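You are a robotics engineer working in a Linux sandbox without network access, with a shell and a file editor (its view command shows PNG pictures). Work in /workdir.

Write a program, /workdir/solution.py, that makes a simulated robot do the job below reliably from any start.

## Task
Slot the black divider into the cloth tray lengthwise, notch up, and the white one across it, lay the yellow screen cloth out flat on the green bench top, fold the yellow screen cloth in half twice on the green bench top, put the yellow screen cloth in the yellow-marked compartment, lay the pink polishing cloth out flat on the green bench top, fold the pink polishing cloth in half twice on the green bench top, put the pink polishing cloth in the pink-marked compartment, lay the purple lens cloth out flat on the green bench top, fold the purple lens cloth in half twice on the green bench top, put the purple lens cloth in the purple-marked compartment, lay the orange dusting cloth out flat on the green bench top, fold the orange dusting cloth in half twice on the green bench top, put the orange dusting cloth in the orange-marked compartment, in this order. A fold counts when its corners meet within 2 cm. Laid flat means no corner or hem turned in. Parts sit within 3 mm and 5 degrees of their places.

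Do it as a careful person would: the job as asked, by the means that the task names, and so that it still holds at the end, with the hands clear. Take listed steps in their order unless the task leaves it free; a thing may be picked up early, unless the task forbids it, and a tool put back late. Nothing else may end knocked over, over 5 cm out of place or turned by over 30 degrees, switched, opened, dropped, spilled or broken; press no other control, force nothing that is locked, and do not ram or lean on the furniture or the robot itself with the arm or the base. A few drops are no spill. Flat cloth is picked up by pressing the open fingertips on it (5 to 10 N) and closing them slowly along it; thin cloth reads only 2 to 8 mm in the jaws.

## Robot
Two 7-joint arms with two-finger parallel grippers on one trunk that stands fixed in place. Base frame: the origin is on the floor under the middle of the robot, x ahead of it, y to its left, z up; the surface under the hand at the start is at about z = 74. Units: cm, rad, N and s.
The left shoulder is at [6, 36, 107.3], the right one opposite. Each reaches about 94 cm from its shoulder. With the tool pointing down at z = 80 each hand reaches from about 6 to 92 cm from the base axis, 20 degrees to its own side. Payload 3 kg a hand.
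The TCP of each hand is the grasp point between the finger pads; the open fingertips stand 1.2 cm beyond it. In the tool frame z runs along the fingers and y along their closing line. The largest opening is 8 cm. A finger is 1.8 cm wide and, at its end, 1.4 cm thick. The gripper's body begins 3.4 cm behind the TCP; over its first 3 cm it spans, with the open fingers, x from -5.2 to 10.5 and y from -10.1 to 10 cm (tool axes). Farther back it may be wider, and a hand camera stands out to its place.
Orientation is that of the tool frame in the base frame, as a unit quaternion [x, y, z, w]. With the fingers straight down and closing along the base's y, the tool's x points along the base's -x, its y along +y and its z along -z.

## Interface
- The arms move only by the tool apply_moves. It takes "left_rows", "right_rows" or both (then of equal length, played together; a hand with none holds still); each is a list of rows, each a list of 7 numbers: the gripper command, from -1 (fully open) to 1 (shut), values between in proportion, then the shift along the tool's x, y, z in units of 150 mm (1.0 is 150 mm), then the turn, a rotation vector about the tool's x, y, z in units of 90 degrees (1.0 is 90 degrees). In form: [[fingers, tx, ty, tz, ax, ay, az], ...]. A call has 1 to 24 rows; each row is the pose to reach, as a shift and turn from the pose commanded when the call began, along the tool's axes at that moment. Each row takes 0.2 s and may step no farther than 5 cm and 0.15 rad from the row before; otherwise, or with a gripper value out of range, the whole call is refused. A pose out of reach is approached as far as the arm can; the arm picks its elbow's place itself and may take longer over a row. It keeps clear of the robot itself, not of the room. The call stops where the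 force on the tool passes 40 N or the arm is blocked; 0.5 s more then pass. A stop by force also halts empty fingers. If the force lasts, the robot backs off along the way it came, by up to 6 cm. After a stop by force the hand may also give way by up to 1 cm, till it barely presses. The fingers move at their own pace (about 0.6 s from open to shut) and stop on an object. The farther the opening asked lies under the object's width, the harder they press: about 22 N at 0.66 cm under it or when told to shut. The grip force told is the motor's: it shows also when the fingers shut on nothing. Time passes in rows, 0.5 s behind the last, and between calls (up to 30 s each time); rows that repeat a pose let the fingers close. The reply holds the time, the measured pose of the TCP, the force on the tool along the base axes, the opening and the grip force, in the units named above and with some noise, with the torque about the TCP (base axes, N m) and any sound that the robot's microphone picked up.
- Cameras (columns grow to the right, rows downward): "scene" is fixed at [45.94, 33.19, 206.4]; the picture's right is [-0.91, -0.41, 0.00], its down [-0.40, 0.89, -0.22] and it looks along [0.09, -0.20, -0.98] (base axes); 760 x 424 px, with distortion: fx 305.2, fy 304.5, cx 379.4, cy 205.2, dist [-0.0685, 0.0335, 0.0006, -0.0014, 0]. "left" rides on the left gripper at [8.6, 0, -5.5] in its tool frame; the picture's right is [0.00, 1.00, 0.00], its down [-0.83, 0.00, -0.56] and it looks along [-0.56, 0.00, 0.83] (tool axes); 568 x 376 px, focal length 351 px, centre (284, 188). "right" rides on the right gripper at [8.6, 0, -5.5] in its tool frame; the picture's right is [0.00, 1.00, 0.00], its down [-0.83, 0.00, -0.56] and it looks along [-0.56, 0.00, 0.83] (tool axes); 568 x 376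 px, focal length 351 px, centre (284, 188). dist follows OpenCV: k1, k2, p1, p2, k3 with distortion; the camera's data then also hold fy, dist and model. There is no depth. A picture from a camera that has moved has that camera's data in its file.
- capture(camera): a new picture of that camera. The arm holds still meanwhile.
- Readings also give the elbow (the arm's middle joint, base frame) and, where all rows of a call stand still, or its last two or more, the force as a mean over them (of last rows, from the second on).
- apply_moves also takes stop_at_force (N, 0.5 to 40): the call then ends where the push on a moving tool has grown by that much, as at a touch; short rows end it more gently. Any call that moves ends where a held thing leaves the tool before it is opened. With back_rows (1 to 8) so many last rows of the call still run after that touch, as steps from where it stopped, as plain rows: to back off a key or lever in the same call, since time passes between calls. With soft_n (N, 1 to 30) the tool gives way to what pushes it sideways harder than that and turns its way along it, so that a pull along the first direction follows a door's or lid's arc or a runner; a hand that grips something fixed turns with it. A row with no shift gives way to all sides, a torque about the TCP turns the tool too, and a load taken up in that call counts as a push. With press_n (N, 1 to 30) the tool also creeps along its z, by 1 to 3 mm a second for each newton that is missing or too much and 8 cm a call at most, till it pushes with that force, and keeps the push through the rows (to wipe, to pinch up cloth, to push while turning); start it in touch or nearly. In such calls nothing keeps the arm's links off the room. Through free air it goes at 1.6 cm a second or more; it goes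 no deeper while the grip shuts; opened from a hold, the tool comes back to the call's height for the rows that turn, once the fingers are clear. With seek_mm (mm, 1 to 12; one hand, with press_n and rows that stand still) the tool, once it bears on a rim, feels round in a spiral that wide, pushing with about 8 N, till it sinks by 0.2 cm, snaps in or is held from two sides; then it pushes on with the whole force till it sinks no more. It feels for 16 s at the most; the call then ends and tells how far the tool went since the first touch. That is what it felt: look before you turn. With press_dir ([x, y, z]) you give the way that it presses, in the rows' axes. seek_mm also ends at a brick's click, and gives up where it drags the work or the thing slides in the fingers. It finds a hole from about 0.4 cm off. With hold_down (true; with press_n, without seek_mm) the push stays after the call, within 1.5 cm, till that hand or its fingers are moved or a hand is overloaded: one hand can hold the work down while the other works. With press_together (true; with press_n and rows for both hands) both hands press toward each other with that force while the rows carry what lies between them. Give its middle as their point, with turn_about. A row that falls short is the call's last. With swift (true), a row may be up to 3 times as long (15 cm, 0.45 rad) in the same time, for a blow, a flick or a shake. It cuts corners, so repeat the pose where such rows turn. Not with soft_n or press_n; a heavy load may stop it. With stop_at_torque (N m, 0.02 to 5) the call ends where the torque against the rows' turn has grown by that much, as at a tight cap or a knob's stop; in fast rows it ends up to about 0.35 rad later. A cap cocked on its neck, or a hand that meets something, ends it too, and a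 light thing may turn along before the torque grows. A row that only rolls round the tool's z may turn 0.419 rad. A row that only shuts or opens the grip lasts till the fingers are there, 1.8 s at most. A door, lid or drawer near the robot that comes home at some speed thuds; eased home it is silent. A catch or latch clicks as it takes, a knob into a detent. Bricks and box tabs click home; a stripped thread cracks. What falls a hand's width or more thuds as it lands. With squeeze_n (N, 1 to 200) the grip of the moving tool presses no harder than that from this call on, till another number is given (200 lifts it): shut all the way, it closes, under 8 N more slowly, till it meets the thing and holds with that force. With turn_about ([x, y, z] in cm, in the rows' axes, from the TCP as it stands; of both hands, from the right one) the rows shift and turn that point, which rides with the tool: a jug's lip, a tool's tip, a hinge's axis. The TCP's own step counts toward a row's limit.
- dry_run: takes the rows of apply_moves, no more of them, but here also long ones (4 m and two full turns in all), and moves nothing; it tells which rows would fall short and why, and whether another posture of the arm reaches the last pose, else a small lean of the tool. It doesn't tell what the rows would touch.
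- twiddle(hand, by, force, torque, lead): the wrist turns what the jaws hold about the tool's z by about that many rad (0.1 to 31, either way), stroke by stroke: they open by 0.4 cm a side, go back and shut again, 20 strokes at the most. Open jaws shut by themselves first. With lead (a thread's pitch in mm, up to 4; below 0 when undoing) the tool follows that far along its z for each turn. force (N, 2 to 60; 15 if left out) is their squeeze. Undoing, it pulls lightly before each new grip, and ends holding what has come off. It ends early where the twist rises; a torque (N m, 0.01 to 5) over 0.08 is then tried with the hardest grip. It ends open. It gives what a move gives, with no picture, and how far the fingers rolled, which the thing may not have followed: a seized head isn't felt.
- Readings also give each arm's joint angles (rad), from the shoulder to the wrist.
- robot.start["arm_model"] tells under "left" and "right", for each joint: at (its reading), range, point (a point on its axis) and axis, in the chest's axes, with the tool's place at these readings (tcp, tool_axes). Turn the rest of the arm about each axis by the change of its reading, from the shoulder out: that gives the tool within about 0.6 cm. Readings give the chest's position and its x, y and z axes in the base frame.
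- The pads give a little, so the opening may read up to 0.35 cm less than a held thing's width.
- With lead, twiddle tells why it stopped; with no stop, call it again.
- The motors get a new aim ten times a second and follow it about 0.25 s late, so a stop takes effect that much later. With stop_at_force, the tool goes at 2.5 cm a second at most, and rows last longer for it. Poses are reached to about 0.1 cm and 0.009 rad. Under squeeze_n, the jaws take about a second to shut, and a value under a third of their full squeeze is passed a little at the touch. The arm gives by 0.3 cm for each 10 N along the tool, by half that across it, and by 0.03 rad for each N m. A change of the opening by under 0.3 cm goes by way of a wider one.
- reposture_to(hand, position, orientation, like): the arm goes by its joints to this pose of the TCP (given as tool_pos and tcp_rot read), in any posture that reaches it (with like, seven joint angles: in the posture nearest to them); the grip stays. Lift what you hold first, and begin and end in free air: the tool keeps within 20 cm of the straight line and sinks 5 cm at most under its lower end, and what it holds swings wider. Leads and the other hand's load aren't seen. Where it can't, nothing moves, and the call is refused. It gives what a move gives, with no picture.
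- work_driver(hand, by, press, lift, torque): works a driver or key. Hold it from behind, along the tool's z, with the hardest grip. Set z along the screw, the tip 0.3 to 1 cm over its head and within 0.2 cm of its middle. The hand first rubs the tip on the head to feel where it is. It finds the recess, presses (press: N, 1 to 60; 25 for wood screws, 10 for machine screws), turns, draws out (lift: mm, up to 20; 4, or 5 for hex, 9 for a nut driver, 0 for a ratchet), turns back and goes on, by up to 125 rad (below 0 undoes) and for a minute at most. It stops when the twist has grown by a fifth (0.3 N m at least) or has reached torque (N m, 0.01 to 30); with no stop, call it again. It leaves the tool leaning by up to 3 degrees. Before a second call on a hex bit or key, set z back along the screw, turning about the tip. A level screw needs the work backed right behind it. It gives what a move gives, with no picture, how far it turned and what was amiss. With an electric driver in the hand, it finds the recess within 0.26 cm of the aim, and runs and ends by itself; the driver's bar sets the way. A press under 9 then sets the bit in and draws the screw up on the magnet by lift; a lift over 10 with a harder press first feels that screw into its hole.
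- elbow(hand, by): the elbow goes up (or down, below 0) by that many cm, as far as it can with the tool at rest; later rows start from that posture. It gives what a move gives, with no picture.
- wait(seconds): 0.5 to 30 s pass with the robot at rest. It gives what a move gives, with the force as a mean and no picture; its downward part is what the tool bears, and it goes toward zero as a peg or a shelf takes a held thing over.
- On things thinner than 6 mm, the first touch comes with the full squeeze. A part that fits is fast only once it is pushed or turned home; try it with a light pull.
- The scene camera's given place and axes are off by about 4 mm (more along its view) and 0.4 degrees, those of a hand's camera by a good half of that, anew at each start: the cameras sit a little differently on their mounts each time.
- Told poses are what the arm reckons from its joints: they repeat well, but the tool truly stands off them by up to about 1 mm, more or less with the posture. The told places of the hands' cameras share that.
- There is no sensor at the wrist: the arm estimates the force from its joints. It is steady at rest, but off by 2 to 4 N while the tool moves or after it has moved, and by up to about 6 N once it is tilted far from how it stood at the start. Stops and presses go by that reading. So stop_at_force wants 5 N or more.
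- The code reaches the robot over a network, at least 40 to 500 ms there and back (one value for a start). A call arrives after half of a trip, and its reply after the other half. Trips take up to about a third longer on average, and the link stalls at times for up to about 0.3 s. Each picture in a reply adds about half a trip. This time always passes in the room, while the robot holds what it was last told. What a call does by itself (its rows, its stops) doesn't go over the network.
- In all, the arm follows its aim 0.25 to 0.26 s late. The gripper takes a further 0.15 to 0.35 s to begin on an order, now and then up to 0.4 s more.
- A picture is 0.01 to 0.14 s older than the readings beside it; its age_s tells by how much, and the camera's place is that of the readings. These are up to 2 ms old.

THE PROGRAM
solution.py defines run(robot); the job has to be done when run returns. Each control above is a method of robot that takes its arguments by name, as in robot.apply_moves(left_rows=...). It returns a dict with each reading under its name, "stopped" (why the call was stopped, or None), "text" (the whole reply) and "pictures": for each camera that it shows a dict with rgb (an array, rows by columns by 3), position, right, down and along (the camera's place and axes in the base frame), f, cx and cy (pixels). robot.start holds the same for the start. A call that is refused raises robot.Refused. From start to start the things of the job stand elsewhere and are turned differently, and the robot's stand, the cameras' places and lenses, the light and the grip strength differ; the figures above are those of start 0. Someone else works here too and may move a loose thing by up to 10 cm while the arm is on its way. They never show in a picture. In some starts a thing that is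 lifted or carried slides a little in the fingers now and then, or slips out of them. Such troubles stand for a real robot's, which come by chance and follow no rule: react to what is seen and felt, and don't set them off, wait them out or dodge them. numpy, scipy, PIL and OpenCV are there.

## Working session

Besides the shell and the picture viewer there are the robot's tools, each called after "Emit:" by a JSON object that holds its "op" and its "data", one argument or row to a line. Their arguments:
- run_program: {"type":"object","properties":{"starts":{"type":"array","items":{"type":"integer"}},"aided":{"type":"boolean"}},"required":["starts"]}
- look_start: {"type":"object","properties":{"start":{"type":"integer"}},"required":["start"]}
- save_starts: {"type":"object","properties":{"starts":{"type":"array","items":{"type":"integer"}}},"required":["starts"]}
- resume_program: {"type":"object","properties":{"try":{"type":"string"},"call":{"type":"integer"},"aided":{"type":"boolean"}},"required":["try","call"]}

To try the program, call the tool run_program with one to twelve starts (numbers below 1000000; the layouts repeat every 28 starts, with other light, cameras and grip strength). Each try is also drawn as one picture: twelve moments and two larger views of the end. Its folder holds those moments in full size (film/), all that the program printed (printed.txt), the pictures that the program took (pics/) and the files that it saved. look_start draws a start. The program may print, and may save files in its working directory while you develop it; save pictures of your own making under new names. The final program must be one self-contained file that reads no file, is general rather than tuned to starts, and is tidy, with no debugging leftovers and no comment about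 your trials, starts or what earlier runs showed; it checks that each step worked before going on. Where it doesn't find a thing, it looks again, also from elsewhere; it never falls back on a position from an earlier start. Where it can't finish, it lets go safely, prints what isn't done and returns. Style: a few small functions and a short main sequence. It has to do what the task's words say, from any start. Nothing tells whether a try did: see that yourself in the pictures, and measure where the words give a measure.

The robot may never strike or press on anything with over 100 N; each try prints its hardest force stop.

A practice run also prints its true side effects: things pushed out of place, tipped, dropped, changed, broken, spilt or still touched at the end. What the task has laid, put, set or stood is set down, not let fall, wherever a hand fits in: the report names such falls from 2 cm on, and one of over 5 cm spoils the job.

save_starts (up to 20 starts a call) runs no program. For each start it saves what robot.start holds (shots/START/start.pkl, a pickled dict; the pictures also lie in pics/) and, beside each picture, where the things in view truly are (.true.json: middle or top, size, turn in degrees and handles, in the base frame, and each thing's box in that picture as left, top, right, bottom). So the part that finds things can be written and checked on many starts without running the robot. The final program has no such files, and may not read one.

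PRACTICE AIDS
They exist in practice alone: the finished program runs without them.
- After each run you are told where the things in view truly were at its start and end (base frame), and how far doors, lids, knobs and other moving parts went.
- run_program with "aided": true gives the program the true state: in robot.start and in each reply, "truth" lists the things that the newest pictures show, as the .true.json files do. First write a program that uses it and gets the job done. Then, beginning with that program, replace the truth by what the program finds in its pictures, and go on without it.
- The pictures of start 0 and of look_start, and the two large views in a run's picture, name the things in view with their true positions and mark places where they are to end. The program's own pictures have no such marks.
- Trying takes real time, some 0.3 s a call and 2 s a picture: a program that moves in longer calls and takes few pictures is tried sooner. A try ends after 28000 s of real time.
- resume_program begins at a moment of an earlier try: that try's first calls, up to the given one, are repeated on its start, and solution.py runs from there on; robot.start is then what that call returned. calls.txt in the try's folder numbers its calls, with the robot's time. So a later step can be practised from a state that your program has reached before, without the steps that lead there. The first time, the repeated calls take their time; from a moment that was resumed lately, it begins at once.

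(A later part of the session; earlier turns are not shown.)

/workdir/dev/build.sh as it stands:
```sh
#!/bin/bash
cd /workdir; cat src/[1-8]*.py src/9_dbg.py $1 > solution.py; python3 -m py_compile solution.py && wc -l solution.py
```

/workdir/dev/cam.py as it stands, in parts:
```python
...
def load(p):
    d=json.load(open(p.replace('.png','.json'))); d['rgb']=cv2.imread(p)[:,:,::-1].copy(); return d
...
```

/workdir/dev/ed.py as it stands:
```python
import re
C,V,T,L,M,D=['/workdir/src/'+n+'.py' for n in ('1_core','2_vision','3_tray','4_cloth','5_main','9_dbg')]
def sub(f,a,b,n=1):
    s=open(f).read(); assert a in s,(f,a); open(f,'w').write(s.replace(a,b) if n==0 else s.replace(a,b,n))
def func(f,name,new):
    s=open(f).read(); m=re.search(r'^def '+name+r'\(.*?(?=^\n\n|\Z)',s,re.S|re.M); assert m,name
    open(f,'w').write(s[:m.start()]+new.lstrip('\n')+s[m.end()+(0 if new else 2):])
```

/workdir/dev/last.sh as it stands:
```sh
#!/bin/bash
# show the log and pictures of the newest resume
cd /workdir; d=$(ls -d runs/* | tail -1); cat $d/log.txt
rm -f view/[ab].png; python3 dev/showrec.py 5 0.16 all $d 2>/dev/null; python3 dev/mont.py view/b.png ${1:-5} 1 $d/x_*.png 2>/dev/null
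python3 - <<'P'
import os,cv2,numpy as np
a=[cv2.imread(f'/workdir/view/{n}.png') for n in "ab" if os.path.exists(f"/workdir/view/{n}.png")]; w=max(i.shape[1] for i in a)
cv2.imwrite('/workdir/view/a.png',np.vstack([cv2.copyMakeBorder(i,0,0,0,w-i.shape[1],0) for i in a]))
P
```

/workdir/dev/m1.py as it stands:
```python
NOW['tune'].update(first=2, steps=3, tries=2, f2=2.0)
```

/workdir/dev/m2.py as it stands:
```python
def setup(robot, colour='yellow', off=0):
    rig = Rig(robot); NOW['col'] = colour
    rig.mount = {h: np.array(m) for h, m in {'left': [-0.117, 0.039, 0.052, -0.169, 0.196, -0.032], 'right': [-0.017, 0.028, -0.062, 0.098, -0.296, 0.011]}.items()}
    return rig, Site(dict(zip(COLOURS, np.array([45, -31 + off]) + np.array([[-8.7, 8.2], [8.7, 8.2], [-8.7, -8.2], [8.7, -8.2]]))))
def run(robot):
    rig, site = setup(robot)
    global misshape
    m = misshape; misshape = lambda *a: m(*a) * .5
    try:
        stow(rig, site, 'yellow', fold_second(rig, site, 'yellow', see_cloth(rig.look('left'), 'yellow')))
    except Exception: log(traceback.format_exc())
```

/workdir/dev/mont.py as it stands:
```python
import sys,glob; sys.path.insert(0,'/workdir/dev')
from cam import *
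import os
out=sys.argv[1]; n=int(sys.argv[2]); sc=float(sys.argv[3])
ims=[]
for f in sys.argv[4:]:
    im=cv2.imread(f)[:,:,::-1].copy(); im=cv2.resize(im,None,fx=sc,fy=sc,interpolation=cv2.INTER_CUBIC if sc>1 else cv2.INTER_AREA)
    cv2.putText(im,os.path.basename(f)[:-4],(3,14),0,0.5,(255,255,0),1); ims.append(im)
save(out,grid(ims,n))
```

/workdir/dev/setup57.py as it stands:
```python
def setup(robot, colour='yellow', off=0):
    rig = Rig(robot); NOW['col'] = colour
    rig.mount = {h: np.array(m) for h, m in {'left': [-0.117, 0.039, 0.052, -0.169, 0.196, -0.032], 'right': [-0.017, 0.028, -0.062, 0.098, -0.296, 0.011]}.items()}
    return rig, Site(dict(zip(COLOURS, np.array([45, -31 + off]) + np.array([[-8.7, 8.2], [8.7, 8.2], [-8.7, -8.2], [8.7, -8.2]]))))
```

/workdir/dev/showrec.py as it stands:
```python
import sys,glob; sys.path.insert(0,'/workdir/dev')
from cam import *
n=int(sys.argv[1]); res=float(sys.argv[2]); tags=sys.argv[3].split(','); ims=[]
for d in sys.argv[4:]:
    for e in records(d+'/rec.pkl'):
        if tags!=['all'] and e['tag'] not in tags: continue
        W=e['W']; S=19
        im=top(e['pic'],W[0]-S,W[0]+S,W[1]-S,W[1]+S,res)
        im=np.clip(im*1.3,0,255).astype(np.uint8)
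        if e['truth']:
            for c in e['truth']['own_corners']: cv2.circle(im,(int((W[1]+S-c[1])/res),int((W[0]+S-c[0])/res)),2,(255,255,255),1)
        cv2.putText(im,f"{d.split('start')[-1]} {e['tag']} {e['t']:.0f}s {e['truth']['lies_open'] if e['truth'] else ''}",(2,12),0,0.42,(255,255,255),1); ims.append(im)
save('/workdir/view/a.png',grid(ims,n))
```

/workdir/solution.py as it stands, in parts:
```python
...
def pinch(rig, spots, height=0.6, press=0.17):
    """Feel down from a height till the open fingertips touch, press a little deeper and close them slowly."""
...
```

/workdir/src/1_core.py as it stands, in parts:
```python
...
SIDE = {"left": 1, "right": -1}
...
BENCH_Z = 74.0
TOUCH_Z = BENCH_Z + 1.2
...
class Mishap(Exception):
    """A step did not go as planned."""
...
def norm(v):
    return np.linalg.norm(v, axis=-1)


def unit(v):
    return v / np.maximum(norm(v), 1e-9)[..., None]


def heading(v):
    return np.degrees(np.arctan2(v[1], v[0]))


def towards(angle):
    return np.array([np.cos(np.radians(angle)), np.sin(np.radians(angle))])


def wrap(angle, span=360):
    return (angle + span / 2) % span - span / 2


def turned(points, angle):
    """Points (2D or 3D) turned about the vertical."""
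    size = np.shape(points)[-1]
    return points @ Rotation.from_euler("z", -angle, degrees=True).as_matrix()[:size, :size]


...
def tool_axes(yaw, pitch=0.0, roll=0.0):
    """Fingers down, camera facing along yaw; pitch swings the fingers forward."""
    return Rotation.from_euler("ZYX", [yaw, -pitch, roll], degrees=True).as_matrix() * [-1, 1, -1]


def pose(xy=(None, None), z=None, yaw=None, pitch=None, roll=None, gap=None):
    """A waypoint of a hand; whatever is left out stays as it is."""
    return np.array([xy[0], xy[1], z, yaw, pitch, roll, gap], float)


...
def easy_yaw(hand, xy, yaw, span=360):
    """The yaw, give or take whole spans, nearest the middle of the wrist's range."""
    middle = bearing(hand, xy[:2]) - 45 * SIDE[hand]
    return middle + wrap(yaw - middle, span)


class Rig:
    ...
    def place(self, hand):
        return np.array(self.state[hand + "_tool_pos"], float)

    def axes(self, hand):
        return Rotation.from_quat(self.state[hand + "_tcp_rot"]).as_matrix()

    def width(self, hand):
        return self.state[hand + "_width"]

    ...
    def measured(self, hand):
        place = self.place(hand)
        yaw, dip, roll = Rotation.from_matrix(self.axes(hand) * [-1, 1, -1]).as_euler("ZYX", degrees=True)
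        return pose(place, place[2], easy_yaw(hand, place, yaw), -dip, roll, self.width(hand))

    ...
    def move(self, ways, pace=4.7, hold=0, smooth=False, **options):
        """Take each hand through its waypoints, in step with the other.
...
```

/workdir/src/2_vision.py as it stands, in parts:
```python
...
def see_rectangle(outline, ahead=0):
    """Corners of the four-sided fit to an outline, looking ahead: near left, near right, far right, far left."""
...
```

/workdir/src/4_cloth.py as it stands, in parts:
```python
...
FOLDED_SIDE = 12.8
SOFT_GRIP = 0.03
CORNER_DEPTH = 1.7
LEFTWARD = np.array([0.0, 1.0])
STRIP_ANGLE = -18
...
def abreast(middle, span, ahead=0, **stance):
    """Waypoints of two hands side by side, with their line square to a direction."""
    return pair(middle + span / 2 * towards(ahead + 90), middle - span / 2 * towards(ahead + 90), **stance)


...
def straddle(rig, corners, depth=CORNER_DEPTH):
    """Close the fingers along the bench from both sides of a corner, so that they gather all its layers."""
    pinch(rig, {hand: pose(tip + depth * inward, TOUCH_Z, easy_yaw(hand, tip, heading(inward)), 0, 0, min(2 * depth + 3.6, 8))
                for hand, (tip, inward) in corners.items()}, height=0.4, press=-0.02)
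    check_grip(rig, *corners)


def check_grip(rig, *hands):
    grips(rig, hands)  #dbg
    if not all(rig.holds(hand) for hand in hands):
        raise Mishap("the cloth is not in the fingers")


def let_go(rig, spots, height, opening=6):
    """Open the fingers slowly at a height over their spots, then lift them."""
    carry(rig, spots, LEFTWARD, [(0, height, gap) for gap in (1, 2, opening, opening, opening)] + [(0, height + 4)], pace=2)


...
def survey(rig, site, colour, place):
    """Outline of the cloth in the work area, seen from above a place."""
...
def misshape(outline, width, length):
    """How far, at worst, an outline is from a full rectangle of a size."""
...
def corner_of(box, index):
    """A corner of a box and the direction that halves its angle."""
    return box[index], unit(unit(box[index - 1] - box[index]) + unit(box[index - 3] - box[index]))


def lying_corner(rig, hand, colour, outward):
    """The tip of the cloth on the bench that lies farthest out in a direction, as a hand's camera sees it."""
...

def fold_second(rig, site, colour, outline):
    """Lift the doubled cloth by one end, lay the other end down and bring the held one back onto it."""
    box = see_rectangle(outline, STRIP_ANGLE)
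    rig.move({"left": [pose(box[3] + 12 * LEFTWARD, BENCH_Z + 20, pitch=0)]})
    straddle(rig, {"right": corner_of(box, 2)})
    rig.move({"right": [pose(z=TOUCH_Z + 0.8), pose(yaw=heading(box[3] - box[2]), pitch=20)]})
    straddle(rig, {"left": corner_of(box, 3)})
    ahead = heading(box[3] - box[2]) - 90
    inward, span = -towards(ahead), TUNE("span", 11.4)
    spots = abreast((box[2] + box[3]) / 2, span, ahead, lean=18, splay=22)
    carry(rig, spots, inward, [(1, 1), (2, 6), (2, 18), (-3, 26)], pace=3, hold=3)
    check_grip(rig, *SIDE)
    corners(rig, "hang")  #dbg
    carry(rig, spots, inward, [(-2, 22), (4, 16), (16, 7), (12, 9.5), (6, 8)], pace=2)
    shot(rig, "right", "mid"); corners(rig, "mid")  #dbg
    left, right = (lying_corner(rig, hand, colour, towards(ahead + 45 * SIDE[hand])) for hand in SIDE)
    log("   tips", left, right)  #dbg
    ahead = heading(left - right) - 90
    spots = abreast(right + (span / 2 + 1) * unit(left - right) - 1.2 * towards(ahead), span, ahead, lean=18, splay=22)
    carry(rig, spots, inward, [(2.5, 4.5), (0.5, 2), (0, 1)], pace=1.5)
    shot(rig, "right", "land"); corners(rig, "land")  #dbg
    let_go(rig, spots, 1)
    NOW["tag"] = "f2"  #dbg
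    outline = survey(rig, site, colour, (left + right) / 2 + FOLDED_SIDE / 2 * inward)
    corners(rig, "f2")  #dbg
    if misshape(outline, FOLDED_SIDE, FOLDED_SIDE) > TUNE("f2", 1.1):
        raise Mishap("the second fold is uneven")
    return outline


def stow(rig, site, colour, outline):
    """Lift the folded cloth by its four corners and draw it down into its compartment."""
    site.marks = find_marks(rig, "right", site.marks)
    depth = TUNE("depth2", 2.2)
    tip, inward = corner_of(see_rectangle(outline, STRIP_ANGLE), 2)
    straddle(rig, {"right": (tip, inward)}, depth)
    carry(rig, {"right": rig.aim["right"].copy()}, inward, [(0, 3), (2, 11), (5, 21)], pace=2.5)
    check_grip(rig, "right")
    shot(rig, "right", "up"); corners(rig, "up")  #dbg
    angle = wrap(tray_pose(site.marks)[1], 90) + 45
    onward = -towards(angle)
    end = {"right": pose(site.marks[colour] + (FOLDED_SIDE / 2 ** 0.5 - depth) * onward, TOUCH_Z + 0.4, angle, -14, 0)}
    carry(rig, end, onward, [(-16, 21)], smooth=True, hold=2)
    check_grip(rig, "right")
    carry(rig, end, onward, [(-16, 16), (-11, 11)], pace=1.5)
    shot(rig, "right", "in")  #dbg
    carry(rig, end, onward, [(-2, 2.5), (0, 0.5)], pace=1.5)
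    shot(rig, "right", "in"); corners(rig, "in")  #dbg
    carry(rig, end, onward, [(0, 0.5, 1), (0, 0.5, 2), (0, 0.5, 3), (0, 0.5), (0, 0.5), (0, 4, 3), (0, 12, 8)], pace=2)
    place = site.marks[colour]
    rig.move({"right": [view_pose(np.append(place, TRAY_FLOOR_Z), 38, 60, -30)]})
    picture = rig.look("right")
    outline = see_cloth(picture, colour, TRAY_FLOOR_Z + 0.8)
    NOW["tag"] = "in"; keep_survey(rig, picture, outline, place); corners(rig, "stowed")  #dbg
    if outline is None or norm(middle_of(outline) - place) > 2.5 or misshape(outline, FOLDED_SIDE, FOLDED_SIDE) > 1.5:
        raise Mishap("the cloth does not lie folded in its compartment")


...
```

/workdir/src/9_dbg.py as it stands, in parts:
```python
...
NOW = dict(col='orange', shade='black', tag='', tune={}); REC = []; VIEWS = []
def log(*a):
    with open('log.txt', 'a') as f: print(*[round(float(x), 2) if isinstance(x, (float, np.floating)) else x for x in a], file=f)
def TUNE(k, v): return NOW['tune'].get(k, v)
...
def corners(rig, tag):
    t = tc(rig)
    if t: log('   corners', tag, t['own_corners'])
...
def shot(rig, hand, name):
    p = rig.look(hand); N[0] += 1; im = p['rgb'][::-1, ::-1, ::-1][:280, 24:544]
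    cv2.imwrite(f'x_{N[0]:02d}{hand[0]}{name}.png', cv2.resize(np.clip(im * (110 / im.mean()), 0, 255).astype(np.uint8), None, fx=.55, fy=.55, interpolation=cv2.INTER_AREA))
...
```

```bash
cd /workdir
cat dev/t1.py dev/mock.py dev/clear.py; grep -n -A34 "^def pinch" runs/038_start57/solution.py; grep -n -A22 "^def lay_down" runs/038_start57/solution.py; grep MOUNT runs/046_start32/log.txt; cat dev/r2.py
```

```text
exec(open('/workdir/dev/mock.py').read())
Mock.elbow=lambda s,hand,by: s.s
H=[e for s in (1,3) for e in pickle.load(open(f'/workdir/runs/012_start{s}/hang.pkl','rb'))]
shapes=[]
for e in H:
    sh=np.mgrid[-13:13:0.3,-13:13:0.3,-36:-4:0.3].reshape(3,-1).T; g=np.r_[HANG_AXIS,HANG_Z]
    miss=[]
    for i,turn in ((1,-60),(2,-30),(4,30),(6,90)):
        p=e['views'][i]['pic']; m=cv2.drawContours(np.zeros((376,568),np.uint8),[max(contours(tint_mask(p,'yellow',True)),key=cv2.contourArea)],0,1,-1)
        miss.append(beside(p,m,g+turned(sh,-SIDE[e['holder']]*turn)))
    a,b=np.sort(miss,0).swapaxes(0,1); miss=np.maximum(a[-2],b[-1])
    mg=miss[np.argmin(sh[:,2]+3*miss)]+.3; shapes.append((sh[miss<mg],mg))
def box(x0,x1,y0,y1):
    c=np.array([[x0,y0],[x1,y0],[x1,y1],[x0,y1],[x0,y0]]); return np.float32(np.vstack([np.linspace(c[i],c[i+1],100) for i in range(4)]))
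real_shape=hanging_shape; lying_corner=lambda rig,h,c,o: rig.place(h)[:2]+6*towards(STRIP_ANGLE)
for off in (-10,0,10):
    print('off',off); rig=Rig(Mock()); tray=np.array([45,-31.+off]); marks=dict(zip(COLOURS,tray+np.array([[-8.7,8.2],[8.7,8.2],[-8.7,-8.2],[8.7,-8.2]])))
    site=Site(marks); y=site.work[1]; see_marks=lambda p: marks
    seq=[shapes[0],shapes[1]] if off else [shapes[0],shapes[0],shapes[1]]
    hanging_mask=lambda p,c: np.ones((376,568),np.uint8); beside=lambda p,m,x: np.array([10.*(x[:,2]<HANG_Z+seq[0][0][:,2].min())]*2)
    hanging_shape=lambda *a: (real_shape(*a),seq.pop(0))[1]
    def rb(c,l,w,a): return np.float32(c+turned(box(-l/2,l/2,-w/2,w/2),a))
    W=site.work; m=marks['purple']; O=[box(50,63,off+35,off+50),rb(W+[2,0],14,25,0),rb(W,25,25,0),rb(W,25,12.8,STRIP_ANGLE),rb(W-6*towards(STRIP_ANGLE),12.8,12.8,STRIP_ANGLE),rb(m,12.8,12.8,0)]
    see_cloth=lambda p,c,*a: O.pop(0) if c=='purple' else None
    do_cloth(rig,site,'purple'); set_down(rig,site); print(rig.state['t'])
"""Kinematic stand-in: checks row limits, reach and Python errors of the motion routines."""
import sys,pickle,os; sys.path.insert(0,'/workdir/dev')
import kin, cam
from clear import clear
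import numpy as np
from scipy.spatial.transform import Rotation as Rot
class Mock:
    class Refused(Exception): pass
    def __init__(s):
        s.start=pickle.load(open('/workdir/shots/0/start.pkl','rb')); s.s={k:v for k,v in s.start.items() if k!='pictures'}; s.s['text']=''; s.pics=[]
    def apply_moves(s,**k):
        st=dict(s.s)
        for h in ('left','right'):
            rows=k.get(h+'_rows')
            if rows is None: continue
            assert 1<=len(rows)<=24; n=len(rows)
            p0=np.array(st[h+'_tool_pos']); R0=Rot.from_quat(st[h+'_tcp_rot']).as_matrix(); p,R=p0,R0; q=st[h+'_joint angles']; worst=0
            for r in rows:
                assert np.isfinite(r).all()
                p2=p0+R0@np.array(r[1:4])*15; R2=R0@Rot.from_rotvec(np.array(r[4:])*np.pi/2).as_matrix()
                assert np.linalg.norm(p2-p)<5 and Rot.from_matrix(R.T@R2).magnitude()<0.15,(p2-p,Rot.from_matrix(R.T@R2).magnitude())
                p,R=p2,R2; q,e=kin.ik(h,q,p,R); worst=max(worst,e)
            if worst>0.3: print('  short',h,round(worst,1),p,q,[f.function for f in __import__('inspect').stack()[4:6]])
            st[h+'_tool_pos']=p; st[h+'_tcp_rot']=Rot.from_matrix(R).as_quat(); st[h+'_joint angles']=q; st[h+'_width']=max(0.2,4*(1-rows[-1][0]))
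        c=clear(st['left_joint angles'],st['right_joint angles']); Q=np.array([st['left_joint angles'],st['right_joint angles']])
        if c<18.5 or Q[:,3].max()>2.92 or Q[:,3].min()<.75 or abs(Q[:,2]).max()>1.3: print('  tight %.0f'%c,Q[:,:4].ravel(),st['left_tool_pos'].round(),st['right_tool_pos'].round(),[f.function for f in __import__('inspect').stack()[3:6]])
        st['t']=round(st['t']+0.2*n+0.8,1); st['stopped']=None; s.s=st; return st
    def reposture_to(s,hand,position,orientation,like):
        st=dict(s.s); q,e=kin.ik(hand,like,np.array(position),Rot.from_quat(orientation).as_matrix(),100); st[hand+'_joint angles']=q; st['t']+=3; s.s=st; return st
    def capture(s,camera): return {'pictures':{camera:s.pics.pop(0) if s.pics else s.start['pictures'][camera]}}
os.chdir('/tmp'); exec(open('/workdir/solution.py').read())
import sys; sys.path.insert(0,'/workdir/dev')
import kin,re,numpy as np
np.set_printoptions(precision=2,suppress=True,linewidth=200)
def links(h,q):
    x,R,P,A=kin.fk(h,q); e=P[3]; w=P[5]
    return np.linspace(e,w,12), np.linspace(w,x-R[:,2]*14,6)
def clear(ql,qr):
    a,b=links('left',ql),links('right',qr)
    d=lambda u,v: np.linalg.norm(u[:,None]-v,axis=-1).min()
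    return min(d(a[0],b[0]),d(a[0],b[1]),d(a[1],b[0]))
def parse(f):
    for l in open(f):
        yield float(l.split()[0]),{('left' if m[0]=='l' else 'right'):(np.array(m[1].split(),float),np.array(m[2].split(),float)) for m in re.findall(r'([lr]) \[([^\]]*)\] F\[[^\]]*\] q\[([^\]]*)\]',l)}
if __name__=='__main__':
    x,R,P,A=kin.fk('left',kin.M['left']['at']); print(P)
    Q={}
    for t,d in parse(sys.argv[1]):
        out=''
        for h,(p,q) in d.items():
            if h in Q:
                q2,e=kin.track(h,Q[h],p[:3],kin.tool(*p[3:6])); dev=np.linalg.norm(kin.fk(h,q2)[2][3]-kin.fk(h,q)[2][3])
                out+=f' {h[0]} {p[:5].round().astype(int)} q{q[:4]} dev {dev:.0f}'
            Q[h]=q
        if float(sys.argv[2])<=t<=float(sys.argv[3]) and len(d)==2: print(t,out,'clear %.0f'%clear(Q['left'],Q['right']))
551:def pinch(rig, spots, height=0.6, inward=np.zeros(2), thickness=0.0):
552-    """Feel down from a height till the open fingertips bear on cloth, then close them slowly along it.
553-
554-    At an edge, the inner finger stays where it is on the cloth while the outer one scrapes along the bench.
555-    """
556-    def closing(spot, gap):
557-        roll = min(thickness / (gap + FINGER_THICKNESS), 0.14)
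558-        slide = inward * ((spot[6] - gap) / 2 - 1.2 * roll)
559-        return spot + [*slide, height - roll * gap / 2, 0, 0, np.degrees(roll) * towards(spot[3] + 90) @ inward, gap - spot[6]]
560-
561-    above = {hand: closing(spot, spot[6]) for hand, spot in spots.items()}
562-    rig.move({hand: [spot + [*(-back * towards(spot[3])), rise, 0, 0, 0, 0] for back, rise in ((4, 12), (0, 4), (0, 1), (0, 0))]
563-              for hand, spot in above.items()})
564-    for hand in spots:
565-        rig.move({hand: [pose(z=TOUCH_Z - 0.4)]}, pace=0.08, stop_at_force=5)
566-    sunk = {hand: spot[2] - rig.place(hand)[2] for hand, spot in above.items()}
567-    touched = [float(rig.place(h)[2]) for h in spots]  #dbg
568-    for press in (0.17, 0.1, 0.03, -0.05):
569-        opening = max(rig.width(hand) for hand in spots)
570-        gaps = np.linspace(opening, SOFT_GRIP, int(opening / 0.36) + 2)
571-        ways = {hand: [np.append(closing(spot, late)[:6] - [0, 0, sunk[hand] + press, 0, 0, 0], gap)
572-                       for late, gap in zip([opening, *gaps], [*gaps, SOFT_GRIP])] for hand, spot in spots.items()}
573-        with suppress(Mishap):
574-            rig.move(ways, hold=1)
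575-            break
576-    log("   pinch", rig.state["t"], press, touched, [(rig.state[h + "_force"][2], rig.width(h)) for h in spots])  #dbg
577-
578-
579-def check_grip(rig, *hands):
580-    grips(rig, hands)  #dbg
581-    if not all(rig.holds(hand) for hand in hands):
582-        raise Mishap("the cloth is not in the fingers")
583-
584-
585-def stroke_off(rig, spots, onward, height, length):
771:def lay_down(rig, place, span, ahead, stroke):
772-    """Draw a cloth that hangs between the hands onto the bench, backward, till the hands are at a place."""
773-    spots, onward = abreast(place, span, ahead), -towards(ahead)
774-    swing_round(rig, spots, onward, -23, 27)
775-    corners(rig, "hanging")  #dbg
776-    carry(rig, spots, onward, [(-22.5, 22), (-17.5, 17), (-3.5, 2.8), (0, 0.6)], pace=2.5)
777-    stroke_off(rig, spots, onward, 0.45, stroke)
778-
779-
780-def open_in_air(rig, site, colour):
781-    """Regrip till the cloth hangs by a corner, take a far hem too and lay it down with one fold left in it."""
782-    if pick_up(rig, site, colour) == "right":
783-        put_down(rig, "right", site.work + 6 * LEFTWARD)
784-        return
785-    rig.move({"left": [pose(), pose(HANG_AXIS, HANG_Z, facing("left") - 40)],
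786-              "right": [pose((55, -42), 104, 100, 0), pose((55, -30), 104, approach_yaw("right"), 55)]})
787-    holder = "left"
788-    for _ in range(7):
789-        shape, margin = hanging_shape(rig, holder, colour)
790-        log("  hang", holder, "t", rig.state["t"], "low", shape[:, 2].min().round(1), "margin", margin)  #dbg
791-        if shape[:, 2].min() > -1.15 * CLOTH_SIDE:
792-            spot, bulk = corner_hold(shape)
793-            side = min(bulk, key=lambda side: max(bulk[side], 2.5) + (turn_for(holder, side) / 75) ** 2)
MOUNT {'left': [-0.014, -0.12, 0.048, -0.215, 0.088, 0.006], 'right': [0.286, -0.242, -0.017, 0.093, -0.191, 0.006]}
def run(robot):
    rig, site = setup(robot)
    global misshape
    m = misshape; misshape = lambda *a: m(*a) * .5
    try:
        stow(rig, site, 'yellow', fold_second(rig, site, 'yellow', see_cloth(rig.look('left'), 'yellow')))
    except Exception: log(traceback.format_exc())
```

```bash
cd /workdir && cat > /tmp/e.py <<'E'
exec(open('/workdir/dev/ed.py').read())
func(L,'carry','''
def tipped(spot, onward, angle):
    """A waypoint with the hand's body tipped over in a direction."""
    turn = Rotation.from_rotvec([*(angle * turned(onward, 90)), 0], degrees=True).as_matrix()
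    yaw, pitch, roll = tool_angles(turn @ tool_axes(*spot[3:6]))
    return pose(spot, spot[2], spot[3] + wrap(yaw - spot[3]), pitch, roll)


def carry(rig, spots, onward, steps, **options):
    """Move hands in steps from their spots, each step as run, rise and, if need be, opening and tip."""
    def waypoint(spot, run, rise, gap=None, tip=0):
        return pose(spot[:2] + run * onward, spot[2] + rise, *tipped(spot, onward, tip)[3:6], gap)

    rig.move({hand: [waypoint(spot, *step) for step in steps] for hand, spot in spots.items()}, **options)
''')
sub(C,'''def pose(xy''','''def tool_angles(axes):
    return Rotation.from_matrix(axes * [-1, 1, -1]).as_euler("ZYX", degrees=True) * [1, -1, 1]


def pose(xy''')
sub(C,'''        yaw, dip, roll = Rotation.from_matrix(self.axes(hand) * [-1, 1, -1]).as_euler("ZYX", degrees=True)
        return pose(place, place[2], easy_yaw(hand, place, yaw), -dip, roll, self.width(hand))''','''        yaw, pitch, roll = tool_angles(self.axes(hand))
        return pose(place, place[2], easy_yaw(hand, place, yaw), pitch, roll, self.width(hand))''')
func(L,'pinch','''
def pinch(rig, spots, height=0.6, press=0.17, inward=np.zeros(2)):
    """Feel down from a height till the open fingertips touch, press a little deeper and close them slowly.

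    At a hem, the finger on the inward side stays on the cloth while the other one scrapes along the bench.
    """
    def closing(spot, gap):
        roll = norm(inward) * CLOTH_THICKNESS / (gap + FINGER_THICKNESS)
        slide = inward * ((spot[6] - gap) / 2 - 1.2 * roll)
        return spot + [*slide, height - roll * gap / 2, 0, 0, np.degrees(roll) * towards(spot[3] + 90) @ inward, gap - spot[6]]

    above = {hand: closing(spot, spot[6]) for hand, spot in spots.items()}
    rig.move({hand: [spot + [*(-back * towards(spot[3])), rise, 0, 0, 0, 0] for back, rise in ((4, 12), (0, 4), (0, 1), (0, 0))]
              for hand, spot in above.items()})
    for hand in spots:
        rig.move({hand: [pose(z=TOUCH_Z - 0.4)]}, pace=0.08, stop_at_force=5)
    sunk = {hand: spot[2] - rig.place(hand)[2] + press for hand, spot in above.items()}
    touch = [float(rig.place(h)[2]) for h in spots]  #dbg
    for ease in (0, 0.07, 0.14, 0.22):
        opening = max(rig.width(hand) for hand in spots)
        gaps = np.linspace(opening, SOFT_GRIP, int(opening / 0.37) + 2)
        with suppress(Mishap):
            rig.move({hand: [np.append(closing(spot, late)[:6] - [0, 0, sunk[hand] - ease, 0, 0, 0], gap)
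                             for late, gap in zip([opening, *gaps], [*gaps, SOFT_GRIP])] for hand, spot in spots.items()}, hold=1)
            break
    log("   pinch", rig.state["t"], ease, touch, [(rig.state[h + "_force"][2], rig.width(h)) for h in spots])  #dbg
''')
sub(L,'SOFT_GRIP = 0.03\n','CLOTH_THICKNESS = 0.15\nFINGER_THICKNESS = 1.4\nSOFT_GRIP = 0.03\n')
sub(L,'''    carry(rig, spots, inward, [(1, 1), (2, 6), (2, 18), (-3, 26)], pace=3, hold=3)
    check_grip(rig, *SIDE)
    corners(rig, "hang")  #dbg
    carry(rig, spots, inward, [(-2, 22), (4, 16), (16, 7), (12, 9.5), (6, 8)], pace=2)
''','''    tip = TUNE("tip", 60)
    carry(rig, spots, inward, [(1, 1), (3, 7, None, tip / 2), (3, 16, None, tip), (-1, 27, None, tip)], pace=3, hold=3)
    check_grip(rig, *SIDE)
    corners(rig, "hang"); shot(rig, "right", "hang"); shot(rig, "left", "hang")  #dbg
    carry(rig, spots, inward, [(0, 22, None, tip), (5, 17, None, tip), (15, 10.5, None, tip)], pace=2)
    corners(rig, "down"); shot(rig, "right", "down"); shot(rig, "left", "down")  #dbg
    carry(rig, spots, inward, [(11, 10, None, tip * 0.8), (6, 8, None, 15)], pace=2)
''')
E
python3 /tmp/e.py; sed -i 's/see_marks=lambda p: marks/see_marks=lambda p: marks; shot=lambda *a:0/' dev/t1.py; bash dev/build.sh dev/m1.py; python3 dev/t1.py
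sed -e "s/{'left': \[-0.117.*0.011\]}/{'left': [-0.014, -0.12, 0.048, -0.215, 0.088, 0.006], 'right': [0.286, -0.242, -0.017, 0.093, -0.191, 0.006]}/" dev/setup57.py > dev/setup32.py; cat dev/setup32.py dev/r2.py > dev/m2.py; bash dev/build.sh dev/m2.py
```

```text
1112 solution.py
off -10
  short left 1.3 [ 62.6    1.25 102.2 ] [-0.    0.34  0.55  2.29 -0.04 -0.38 -1.95] ['fold_second', 'do_cloth']
  short left 5.2 [47.38  6.19 85.7 ] [ 0.    0.37  0.59  2.66  0.05 -0.58 -2.02] ['fold_second', 'do_cloth']
  short left 3.7 [55.94  3.41 83.2 ] [ 0.    0.55  0.53  2.18  0.01  0.3  -1.87] ['fold_second', 'do_cloth']
  tight 75 [ 0.09 -0.51 -0.13  2.6  -0.43 -0.25 -0.15  2.94] [ 44.  38. 106.] [ 31. -54.  88.] ['carry', 'stow', 'do_cloth']
237.0
off 0
  short left 1.3 [ 62.6    8.25 102.2 ] [-0.55  0.39  1.01  2.4  -0.02 -0.39 -2.15] ['fold_second', 'do_cloth']
  tight 23 [-0.55  0.39  1.01  2.4   1.9   0.68 -1.45  2.32] [ 63.   8. 102.] [ 59.  -3. 102.] ['carry', 'fold_second', 'do_cloth']
  short left 5.0 [47.38 13.19 85.7 ] [-0.82  0.65  1.14  2.78  0.02 -0.58 -2.5 ] ['fold_second', 'do_cloth']
  short left 3.8 [55.94 10.41 83.2 ] [-0.11  0.47  0.54  2.29  0.18  0.29 -2.11] ['fold_second', 'do_cloth']
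  tight 74 [ 0.06 -0.51 -0.11  2.6  -0.1  -0.38 -0.17  3.04] [ 44.  38. 106.] [ 31. -44.  88.] ['carry', 'stow', 'do_cloth']
265.6
off 10
  short left 0.3 [ 62.6   18.25 102.2 ] [-1.1   0.55  1.41  2.51  0.08 -0.32 -2.49] ['fold_second', 'do_cloth']
  tight 20 [-1.1   0.55  1.41  2.51  1.78  0.63 -1.2   2.07] [ 63.  18. 102.] [ 59.   7. 102.] ['carry', 'fold_second', 'do_cloth']
  short left 2.9 [47.38 23.19 85.7 ] [-1.31  0.99  1.21  2.9   0.04 -0.58 -3.03] ['fold_second', 'do_cloth']
  short left 1.9 [55.94 20.41 83.2 ] [-0.26  0.39  0.51  2.38  0.36  0.34 -2.43] ['fold_second', 'do_cloth']
  tight 75 [-0.01 -0.51 -0.04  2.6  -0.28  0.21  0.22  2.92] [ 44.  38. 106.] [ 31. -34.  76.] ['carry', 'stow', 'do_cloth']
  tight 73 [-0.01 -0.51 -0.04  2.6   0.28 -0.39 -0.18  3.04] [ 44.  38. 106.] [ 31. -34.  88.] ['carry', 'stow', 'do_cloth']
233.6
1122 solution.py
```

```bash
cd /workdir && cat > /tmp/e.py <<'E'
exec(open('/workdir/dev/ed.py').read())
func(L,'fold_second','''
def fold_second(rig, site, colour, outline):
    """Lift the doubled cloth by one end, lay the other end down and bring the held one back onto it."""
    box = see_rectangle(outline, STRIP_ANGLE)
    rig.move({"left": [pose(box[0] + [4, 14], BENCH_Z + 20, pitch=0)]})
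    straddle(rig, {"right": corner_of(box, 1)})
    rig.move({"right": [pose(z=TOUCH_Z + 0.8), pose(yaw=heading(box[0] - box[1]), pitch=20)]})
    straddle(rig, {"left": corner_of(box, 0)})
    ahead = heading(box[0] - box[1]) - 90
    inward, span, stance = towards(ahead), TUNE("span", 11.4), dict(lean=TUNE("lean", 18), splay=-TUNE("splay", 22))
    spots = abreast((box[0] + box[1]) / 2, span, ahead, **stance)
    tip = TUNE("tip", 60)
    carry(rig, spots, inward, [(1, 1), (3, 7, None, tip / 2), (3, 16, None, tip), (2, 27, None, tip)], pace=3, hold=3)
    check_grip(rig, *SIDE)
    corners(rig, "hang"); shot(rig, "right", "hang"); shot(rig, "left", "hang")  #dbg
    carry(rig, spots, inward, [(3, 22, None, tip), (8, 17, None, tip), (18, 10.5, None, tip)], pace=2)
    corners(rig, "down"); shot(rig, "right", "down"); shot(rig, "left", "down")  #dbg
    carry(rig, spots, inward, [(14, 10, None, tip * 0.8), (9, 8, None, 15)], pace=2)
    shot(rig, "right", "mid"); corners(rig, "mid")  #dbg
    left, right = (lying_corner(rig, hand, colour, -towards(ahead - 45 * SIDE[hand])) for hand in SIDE)
    log("   tips", left, right)  #dbg
    ahead = heading(left - right) - 90
    spots = abreast(right + (span / 2 + 1) * unit(left - right) + 1.2 * towards(ahead), span, ahead, **stance)
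    carry(rig, spots, inward, [(2.5, 4.5), (0.5, 2), (0, 1)], pace=1.5)
    shot(rig, "right", "land"); corners(rig, "land")  #dbg
    let_go(rig, spots, 1)
    NOW["tag"] = "f2"  #dbg
    outline = survey(rig, site, colour, (left + right) / 2 + FOLDED_SIDE / 2 * inward)
    corners(rig, "f2")  #dbg
    if misshape(outline, FOLDED_SIDE, FOLDED_SIDE) > TUNE("f2", 1.1):
        raise Mishap("the second fold is uneven")
    return outline
''')
sub(L,'corner_of(see_rectangle(outline, STRIP_ANGLE), 2)','corner_of(see_rectangle(outline, STRIP_ANGLE), 1)')
E
python3 /tmp/e.py; sed -i 's/+6\*towards(STRIP_ANGLE)$/-6*towards(STRIP_ANGLE)/' dev/t1.py; bash dev/build.sh dev/m1.py; python3 dev/t1.py; python3 -c "
import pickle,numpy as np
s=pickle.load(open('/workdir/shots/0/start.pkl','rb')); m=s['arm_model']['left']; print(m['range'] if 'range' in m else [j['range'] for j in m['joints']])"
```

```text
1112 solution.py
off -10
  tight 27 [-0.51  0.44  1.08  1.98 -0.98  1.13  1.64  2.37] [ 40.   9. 102.] [ 36.  -2. 102.] ['carry', 'fold_second', 'do_cloth']
  tight 35 [-1.17 -0.37  1.87  1.8  -2.    0.78  2.    2.71] [ 45.   1. 110.] [ 43. -34.  96.] ['survey', 'fold_second', 'do_cloth']
  tight 77 [ 0.33 -0.54 -0.36  2.6  -0.56 -0.25 -0.01  2.94] [ 44.  38. 106.] [ 31. -54.  88.] ['carry', 'stow', 'do_cloth']
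237.6
off 0
  tight 17 [ 0.92  0.38 -0.21  2.66  0.45  0.64  0.26  2.23] [39. 15. 76.] [36.  6. 76.] ['pinch', 'straddle', 'fold_second']
  tight 17 [ 0.89  0.41 -0.17  2.65  0.45  0.64  0.26  2.23] [39. 15. 75.] [36.  6. 76.] ['pinch', 'straddle', 'fold_second']
  tight 17 [ 0.89  0.41 -0.17  2.65  0.45  0.64  0.26  2.23] [39. 15. 75.] [36.  6. 76.] ['pinch', 'straddle', 'fold_second']
  tight 25 [ 0.12  0.16  0.24  2.06 -0.75  1.13  1.58  2.26] [ 40.  16. 102.] [ 36.   5. 102.] ['carry', 'fold_second', 'do_cloth']
  tight 18 [-0.17  0.49  0.7   2.62  0.24  0.66  0.48  2.24] [42. 16. 76.] [39.  5. 76.] ['carry', 'fold_second', 'do_cloth']
  tight 36 [-0.26 -0.03  1.02  2.   -1.84  0.67  2.03  2.69] [ 45.   8. 110.] [ 43. -27.  96.] ['survey', 'fold_second', 'do_cloth']
  tight 79 [ 0.35 -0.54 -0.38  2.6  -0.1  -0.38 -0.17  3.04] [ 44.  38. 106.] [ 31. -44.  88.] ['carry', 'stow', 'do_cloth']
266.0
off 10
  tight 25 [-1.01  0.24  1.24  2.15 -0.41  1.    1.44  2.04] [ 40.  26. 102.] [ 36.  15. 102.] ['carry', 'fold_second', 'do_cloth']
  tight 32 [-1.79  0.27  2.46  2.21 -0.33 -0.32  0.83  2.63] [ 45.  18. 110.] [ 43. -17.  96.] ['survey', 'fold_second', 'do_cloth']
  tight 75 [ 0.29 -0.53 -0.32  2.6   0.18  0.2  -0.16  2.95] [ 44.  38. 106.] [ 31. -34.  76.] ['carry', 'stow', 'do_cloth']
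  tight 74 [ 0.29 -0.53 -0.32  2.6   0.28 -0.39 -0.18  3.04] [ 44.  38. 106.] [ 31. -34.  88.] ['carry', 'stow', 'do_cloth']
237.6
[[-2.86234, 2.86234], [-1.72788, 1.72788], [-2.86234, 2.86234], [0.10472, 3.03687], [-2.86234, 2.86234], [-0.57596, 3.12414], [-3.64774, 2.07694]]
```

```bash
cd /workdir && bash dev/build.sh dev/m2.py
```

```text
1122 solution.py
```

Emit:
{"op": "resume_program", "data": {
  "try": "046_start32",
  "call": 134,
  "aided": true
}}

```text
start 32: the program ran to its end; ended at 390 s after 26 calls; force stops 0; side effects: none; picture: runs/047_start32/film.png
truly, at the start (base frame, cm): black divider middle [68.6, 5.7, 76.5], turned -80.0 degrees; white divider middle [73.8, 6.6, 76.5], turned -80.0 degrees; yellow screen cloth middle [35.2, 27.4, 75.7], its own corners [[38.9, 26.5, 74.1], [34.3, 35.1, 74.1], [31.3, 21.8, 74.6], [36.6, 16.1, 74.2]], 22% lying open; green bench top top [63.0, 2.5, 74.0], turned 90.0 degrees; yellow-marked compartment top [36.3, -22.8, 74.4], turned -90.0 degrees; pink polishing cloth middle [37.8, 51.6, 75.8], its own corners [[39.9, 44.9, 74.1], [32.3, 53.0, 74.1], [33.4, 63.5, 74.1], [42.4, 48.2, 74.2]], 38% lying open; pink-marked compartment top [53.7, -22.8, 74.4], turned -90.0 degrees; purple lens cloth middle [59.2, 52.7, 75.5], its own corners [[61.9, 57.5, 74.1], [56.0, 63.1, 74.1], [49.4, 58.6, 75.8], [58.7, 49.1, 74.1]], 38% lying open; purple-marked compartment top [36.3, -39.2, 74.4], turned -90.0 degrees; orange dusting cloth middle [64.5, 19.1, 77.4], its own corners [[62.5, 12.9, 74.9], [57.1, 19.4, 74.1], [61.9, 18.4, 78.7], [74.6, 16.9, 77.0]], 23% lying open; orange-marked compartment top [53.7, -39.2, 74.4], turned -90.0 degrees; divider stand middle [71.2, 6.1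, 75.0], turned -80.0 degrees; cloth tray middle [45.0, -31.0, 76.0], turned -90.0 degrees
truly, at the end (base frame, cm): black divider middle [68.6, 5.7, 76.5], turned -80.0 degrees; white divider middle [73.8, 6.6, 76.5], turned -80.0 degrees; yellow screen cloth middle [49.2, 9.9, 75.4], its own corners [[42.6, 11.5, 74.1], [40.4, 10.2, 74.1], [41.3, 9.8, 74.5], [41.9, 9.7, 75.4]], 22% lying open; green bench top top [63.0, 2.5, 74.0], turned 90.0 degrees; yellow-marked compartment top [36.3, -22.8, 74.4], turned -90.0 degrees; pink polishing cloth middle [37.8, 51.6, 75.8], its own corners [[39.9, 44.9, 74.1], [32.3, 53.0, 74.1], [33.4, 63.5, 74.1], [42.4, 48.2, 74.2]], 38% lying open; pink-marked compartment top [53.7, -22.8, 74.4], turned -90.0 degrees; purple lens cloth middle [59.2, 52.7, 75.5], its own corners [[61.9, 57.5, 74.1], [56.0, 63.1, 74.1], [49.4, 58.6, 75.8], [58.7, 49.1, 74.1]], 38% lying open; orange dusting cloth middle [84.3, 33.4, 76.1], its own corners [[79.6, 31.6, 74.1], [77.7, 32.6, 74.1], [78.4, 37.2, 74.2], [85.6, 31.7, 74.1]], 25% lying open; orange-marked compartment top [53.7, -39.2, 74.4], turned -90.0 degrees; cloth tray middle [45.0, -31.0, 76.0], turned -90.0 degrees; divider stand middle [71.2, 6.1, 75.0], turned -80.0 degrees
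```

```bash
cd /workdir; bash dev/last.sh 5
```

```text
   pinch 353.9 0 [75.19] [(0.0, 0.26)]
   grips 0.26 [0.3 0.  0.4]
   pinch 367.9 0 [75.52] [(-1.4, 0.26)]
   grips 0.26 [-6.9 -7.3  0. ]
   grips 0.23 [-9.6 -4.2  4. ] 0.23 [0.2 0.  0.6]
   corners hang [[39.5, 10.5, 79.0], [37.9, 7.4, 79.1], [34.5, 4.3, 101.8], [35.3, 4.5, 101.9]]
   corners down [[41.7, 10.9, 74.1], [39.0, 7.9, 74.1], [49.5, -1.3, 85.4], [50.3, -1.2, 85.5]]
   corners mid [[41.7, 10.8, 74.2], [39.0, 8.1, 74.1], [41.9, 1.5, 81.9], [42.4, 1.8, 82.6]]
   tips [46.86 14.9 ] [39.05  8.05]
   corners land [[42.3, 11.2, 74.1], [39.8, 9.6, 74.1], [40.4, 7.5, 74.9], [40.8, 7.6, 75.6]]
   elbow 386.8 3.0 left [-0.417, 0.098, 1.159] [0.59, 0.04, 0.115] 0.06 None
 survey yellow f2 t 389.8 area 116 (0.22, 78.4) [1.1 1.1 2.  2.2 2.3 2.6]
   corners f2 [[42.6, 11.5, 74.1], [40.4, 10.2, 74.1], [41.3, 9.8, 74.5], [41.9, 9.7, 75.4]]
  shape [10.46 12.62 12.28  7.53] blunt 1.30 ragged 1.46
Traceback (most recent call last):
  File "solution.py", line 1121, in run
    stow(rig, site, 'yellow', fold_second(rig, site, 'yellow', see_cloth(rig.look('left'), 'yellow')))
                              ~~~~~~~~~~~^^^^^^^^^^^^^^^^^^^^^^^^^^^^^^^^^^^^^^^^^^^^^^^^^^^^^^^^^^^^
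  File "solution.py", line 963, in fold_second
    raise Mishap("the second fold is uneven")
<run_path>.Mishap: the second fold is uneven
```

View /workdir/view/a.png

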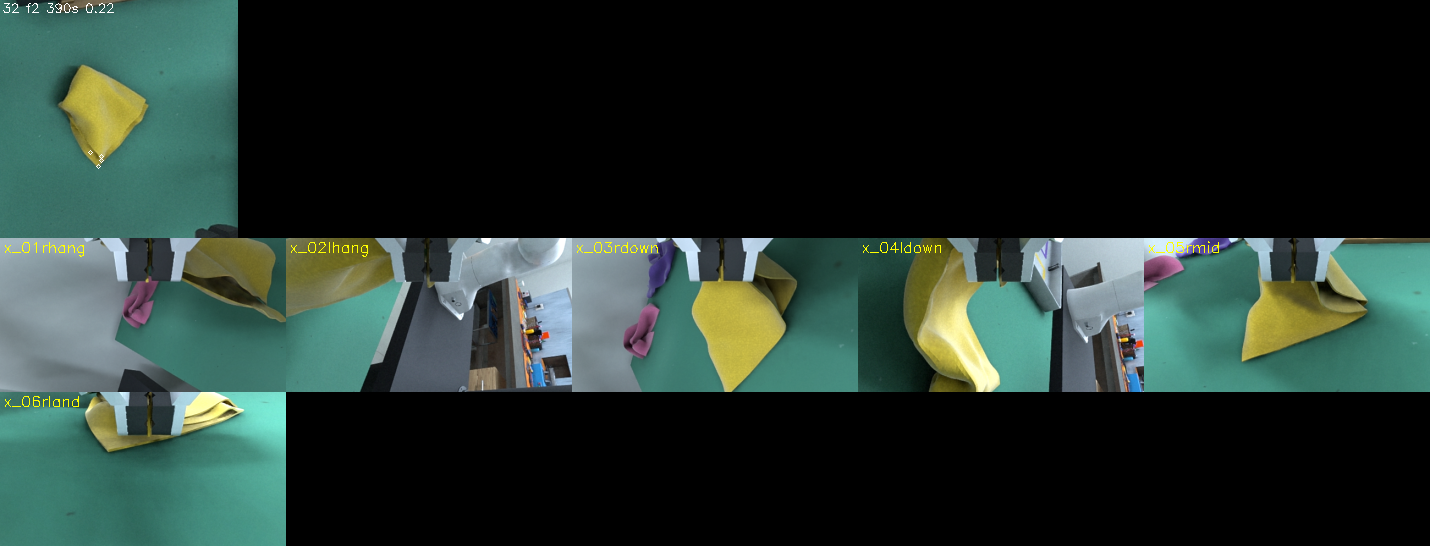

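```bash
cd /workdir && ls runs/047_start32/film runs/047_start32/pics; cut -c1-260 runs/047_start32/trace.txt | tail -12
```

```text
runs/047_start32/film:
00_0s.png
01_19s.png
02_48s.png
03_67s.png
04_91s.png
05_113s.png
06_153s.png
07_186s.png
08_234s.png
09_275s.png
10_346s.png
11_390s.png

runs/047_start32/pics:
170_left.json
170_left.png
183_right.json
183_right.png
184_left.json
184_left.png
186_right.json
186_right.png
187_left.json
187_left.png
189_right.json
189_right.png
190_left.json
190_left.png
191_right.json
191_right.png
193_right.json
193_right.png
198_left.json
198_left.png
353.9 r [35.44  5.08 75.2  26.35  0.14  0.09  0.26] F[0.7 0.9 0. ] q[ 0.26  0.66  0.58  2.26 -0.88  0.45  1.11] {} 
355.9 r [35.36  5.17 76.06 68.72 19.87  0.09  0.26] F[ 0.8  0.6 -0.3] q[ 0.34  0.64  0.37  2.24 -1.74  0.03  1.15] {} 
358.2 l [ 39.07  14.61  75.58 -63.85  -0.16   0.04   6.99] F[-1.1 -0.1 -0.1] q[ 0.8   0.38 -0.13  2.67  0.42  0.11 -0.85] {} 
359.7 l [ 39.08  14.49  75.52 -64.01  -0.1   -0.06   6.99] F[-1.4  0.1 -0.6] q[ 0.79  0.38 -0.12  2.67  0.42  0.11 -0.86] {'stop_at_force': 5} stopped in row 5 (left hand): the force on the tool changed by as much as was asked; the commanded pose now lies on t
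366.4 l [ 39.06  14.58  75.48 -64.01   0.06  -0.1    0.44] F[-2.1  0.4 -0.5] q[ 0.78  0.38 -0.11  2.67  0.43  0.1  -0.87] {} stopped in row 19 (left hand): the held thing left the tool; the commanded pose is now the measured one
367.9 l [ 39.05  14.56  75.49 -64.11   0.12  -0.19   0.26] F[-2.  -0.5 -1.4] q[ 0.78  0.38 -0.11  2.67  0.43  0.1  -0.87] {} 
372.5 l [ 39.89  14.76 102.22 -83.76  -8.5  -54.34   0.23] F[-4.2 -6.7  0. ] q[-0.2   0.21  0.61  2.03  0.26  1.81 -0.99] r [ 35.84   4.33 102.2   42.08  -8.8   54.26   0.23] F[ 3.2  5.8 -0.8] q[-0.8   1.18  1.6   2.31 -0.28  0.91  0.36] {} 
375.9 l [ 54.87   9.13  85.79 -83.91  -8.78 -54.34   0.23] F[-4.8 -6.9  2.6] q[ 0.04  0.96  0.48  1.32  0.03  1.8  -0.87] r [50.81 -1.33 85.78 42.35 -8.87 54.53  0.23] F[2.  6.7 0.2] q[-0.65  1.34  1.24  1.88 -0.38  1.1   0.04] {} 
378.2 l [ 46.61  12.42  83.13 -85.48  11.8  -14.28   0.23] F[-3.4 -6.1  0.9] q[-0.22  0.35  0.65  2.42  0.15  0.57 -1.24] r [42.51  1.73 83.11 43.92 12.1  14.19  0.23] F[ 2.6  7.  -0.2] q[-0.4   0.74  1.    2.35 -0.98  0.36  0.56] {} 
381.1 l [  49.21   15.47   76.36 -116.75   17.88    0.07    0.23] F[-5.4 -2.5  2.5] q[-0.32  0.58  0.62  2.41 -0.07  0.32 -1.74] r [40.89  7.62 76.17 18.88 18.09  0.03  0.23] F[ 4.6  3.2 -0.8] q[ 0.28  0.69  0.55  2.15 -1.46  0.44  1.71] {} 
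383.7 l [  49.2    15.52   80.   -116.71   17.61   -0.17    6.03] F[-1.2  1.3 -1.2] q[-0.39  0.48  0.71  2.43 -0.02  0.39 -1.75] r [40.4   7.7  80.16 19.38 17.59 -0.2   6.03] F[ 0.2  0.  -0.5] q[ 0.23  0.59  0.61  2.21 -1.32  0.46  1.6 ] {} 
386.8 l [ 48.95   8.97 109.99 -90.02 -27.74   0.24   8.01] F[-1.5 -0.1 -0.5] q[-0.42  0.1   1.16  1.93 -0.44  1.53 -0.72] r [ 42.98 -27.    96.03  45.03   0.41   0.08   8.01] F[-0.1  1.5  0.6] q[-0.27 -0.38  0.54  2.74  0.29  0.75 -0.76] {} 
```

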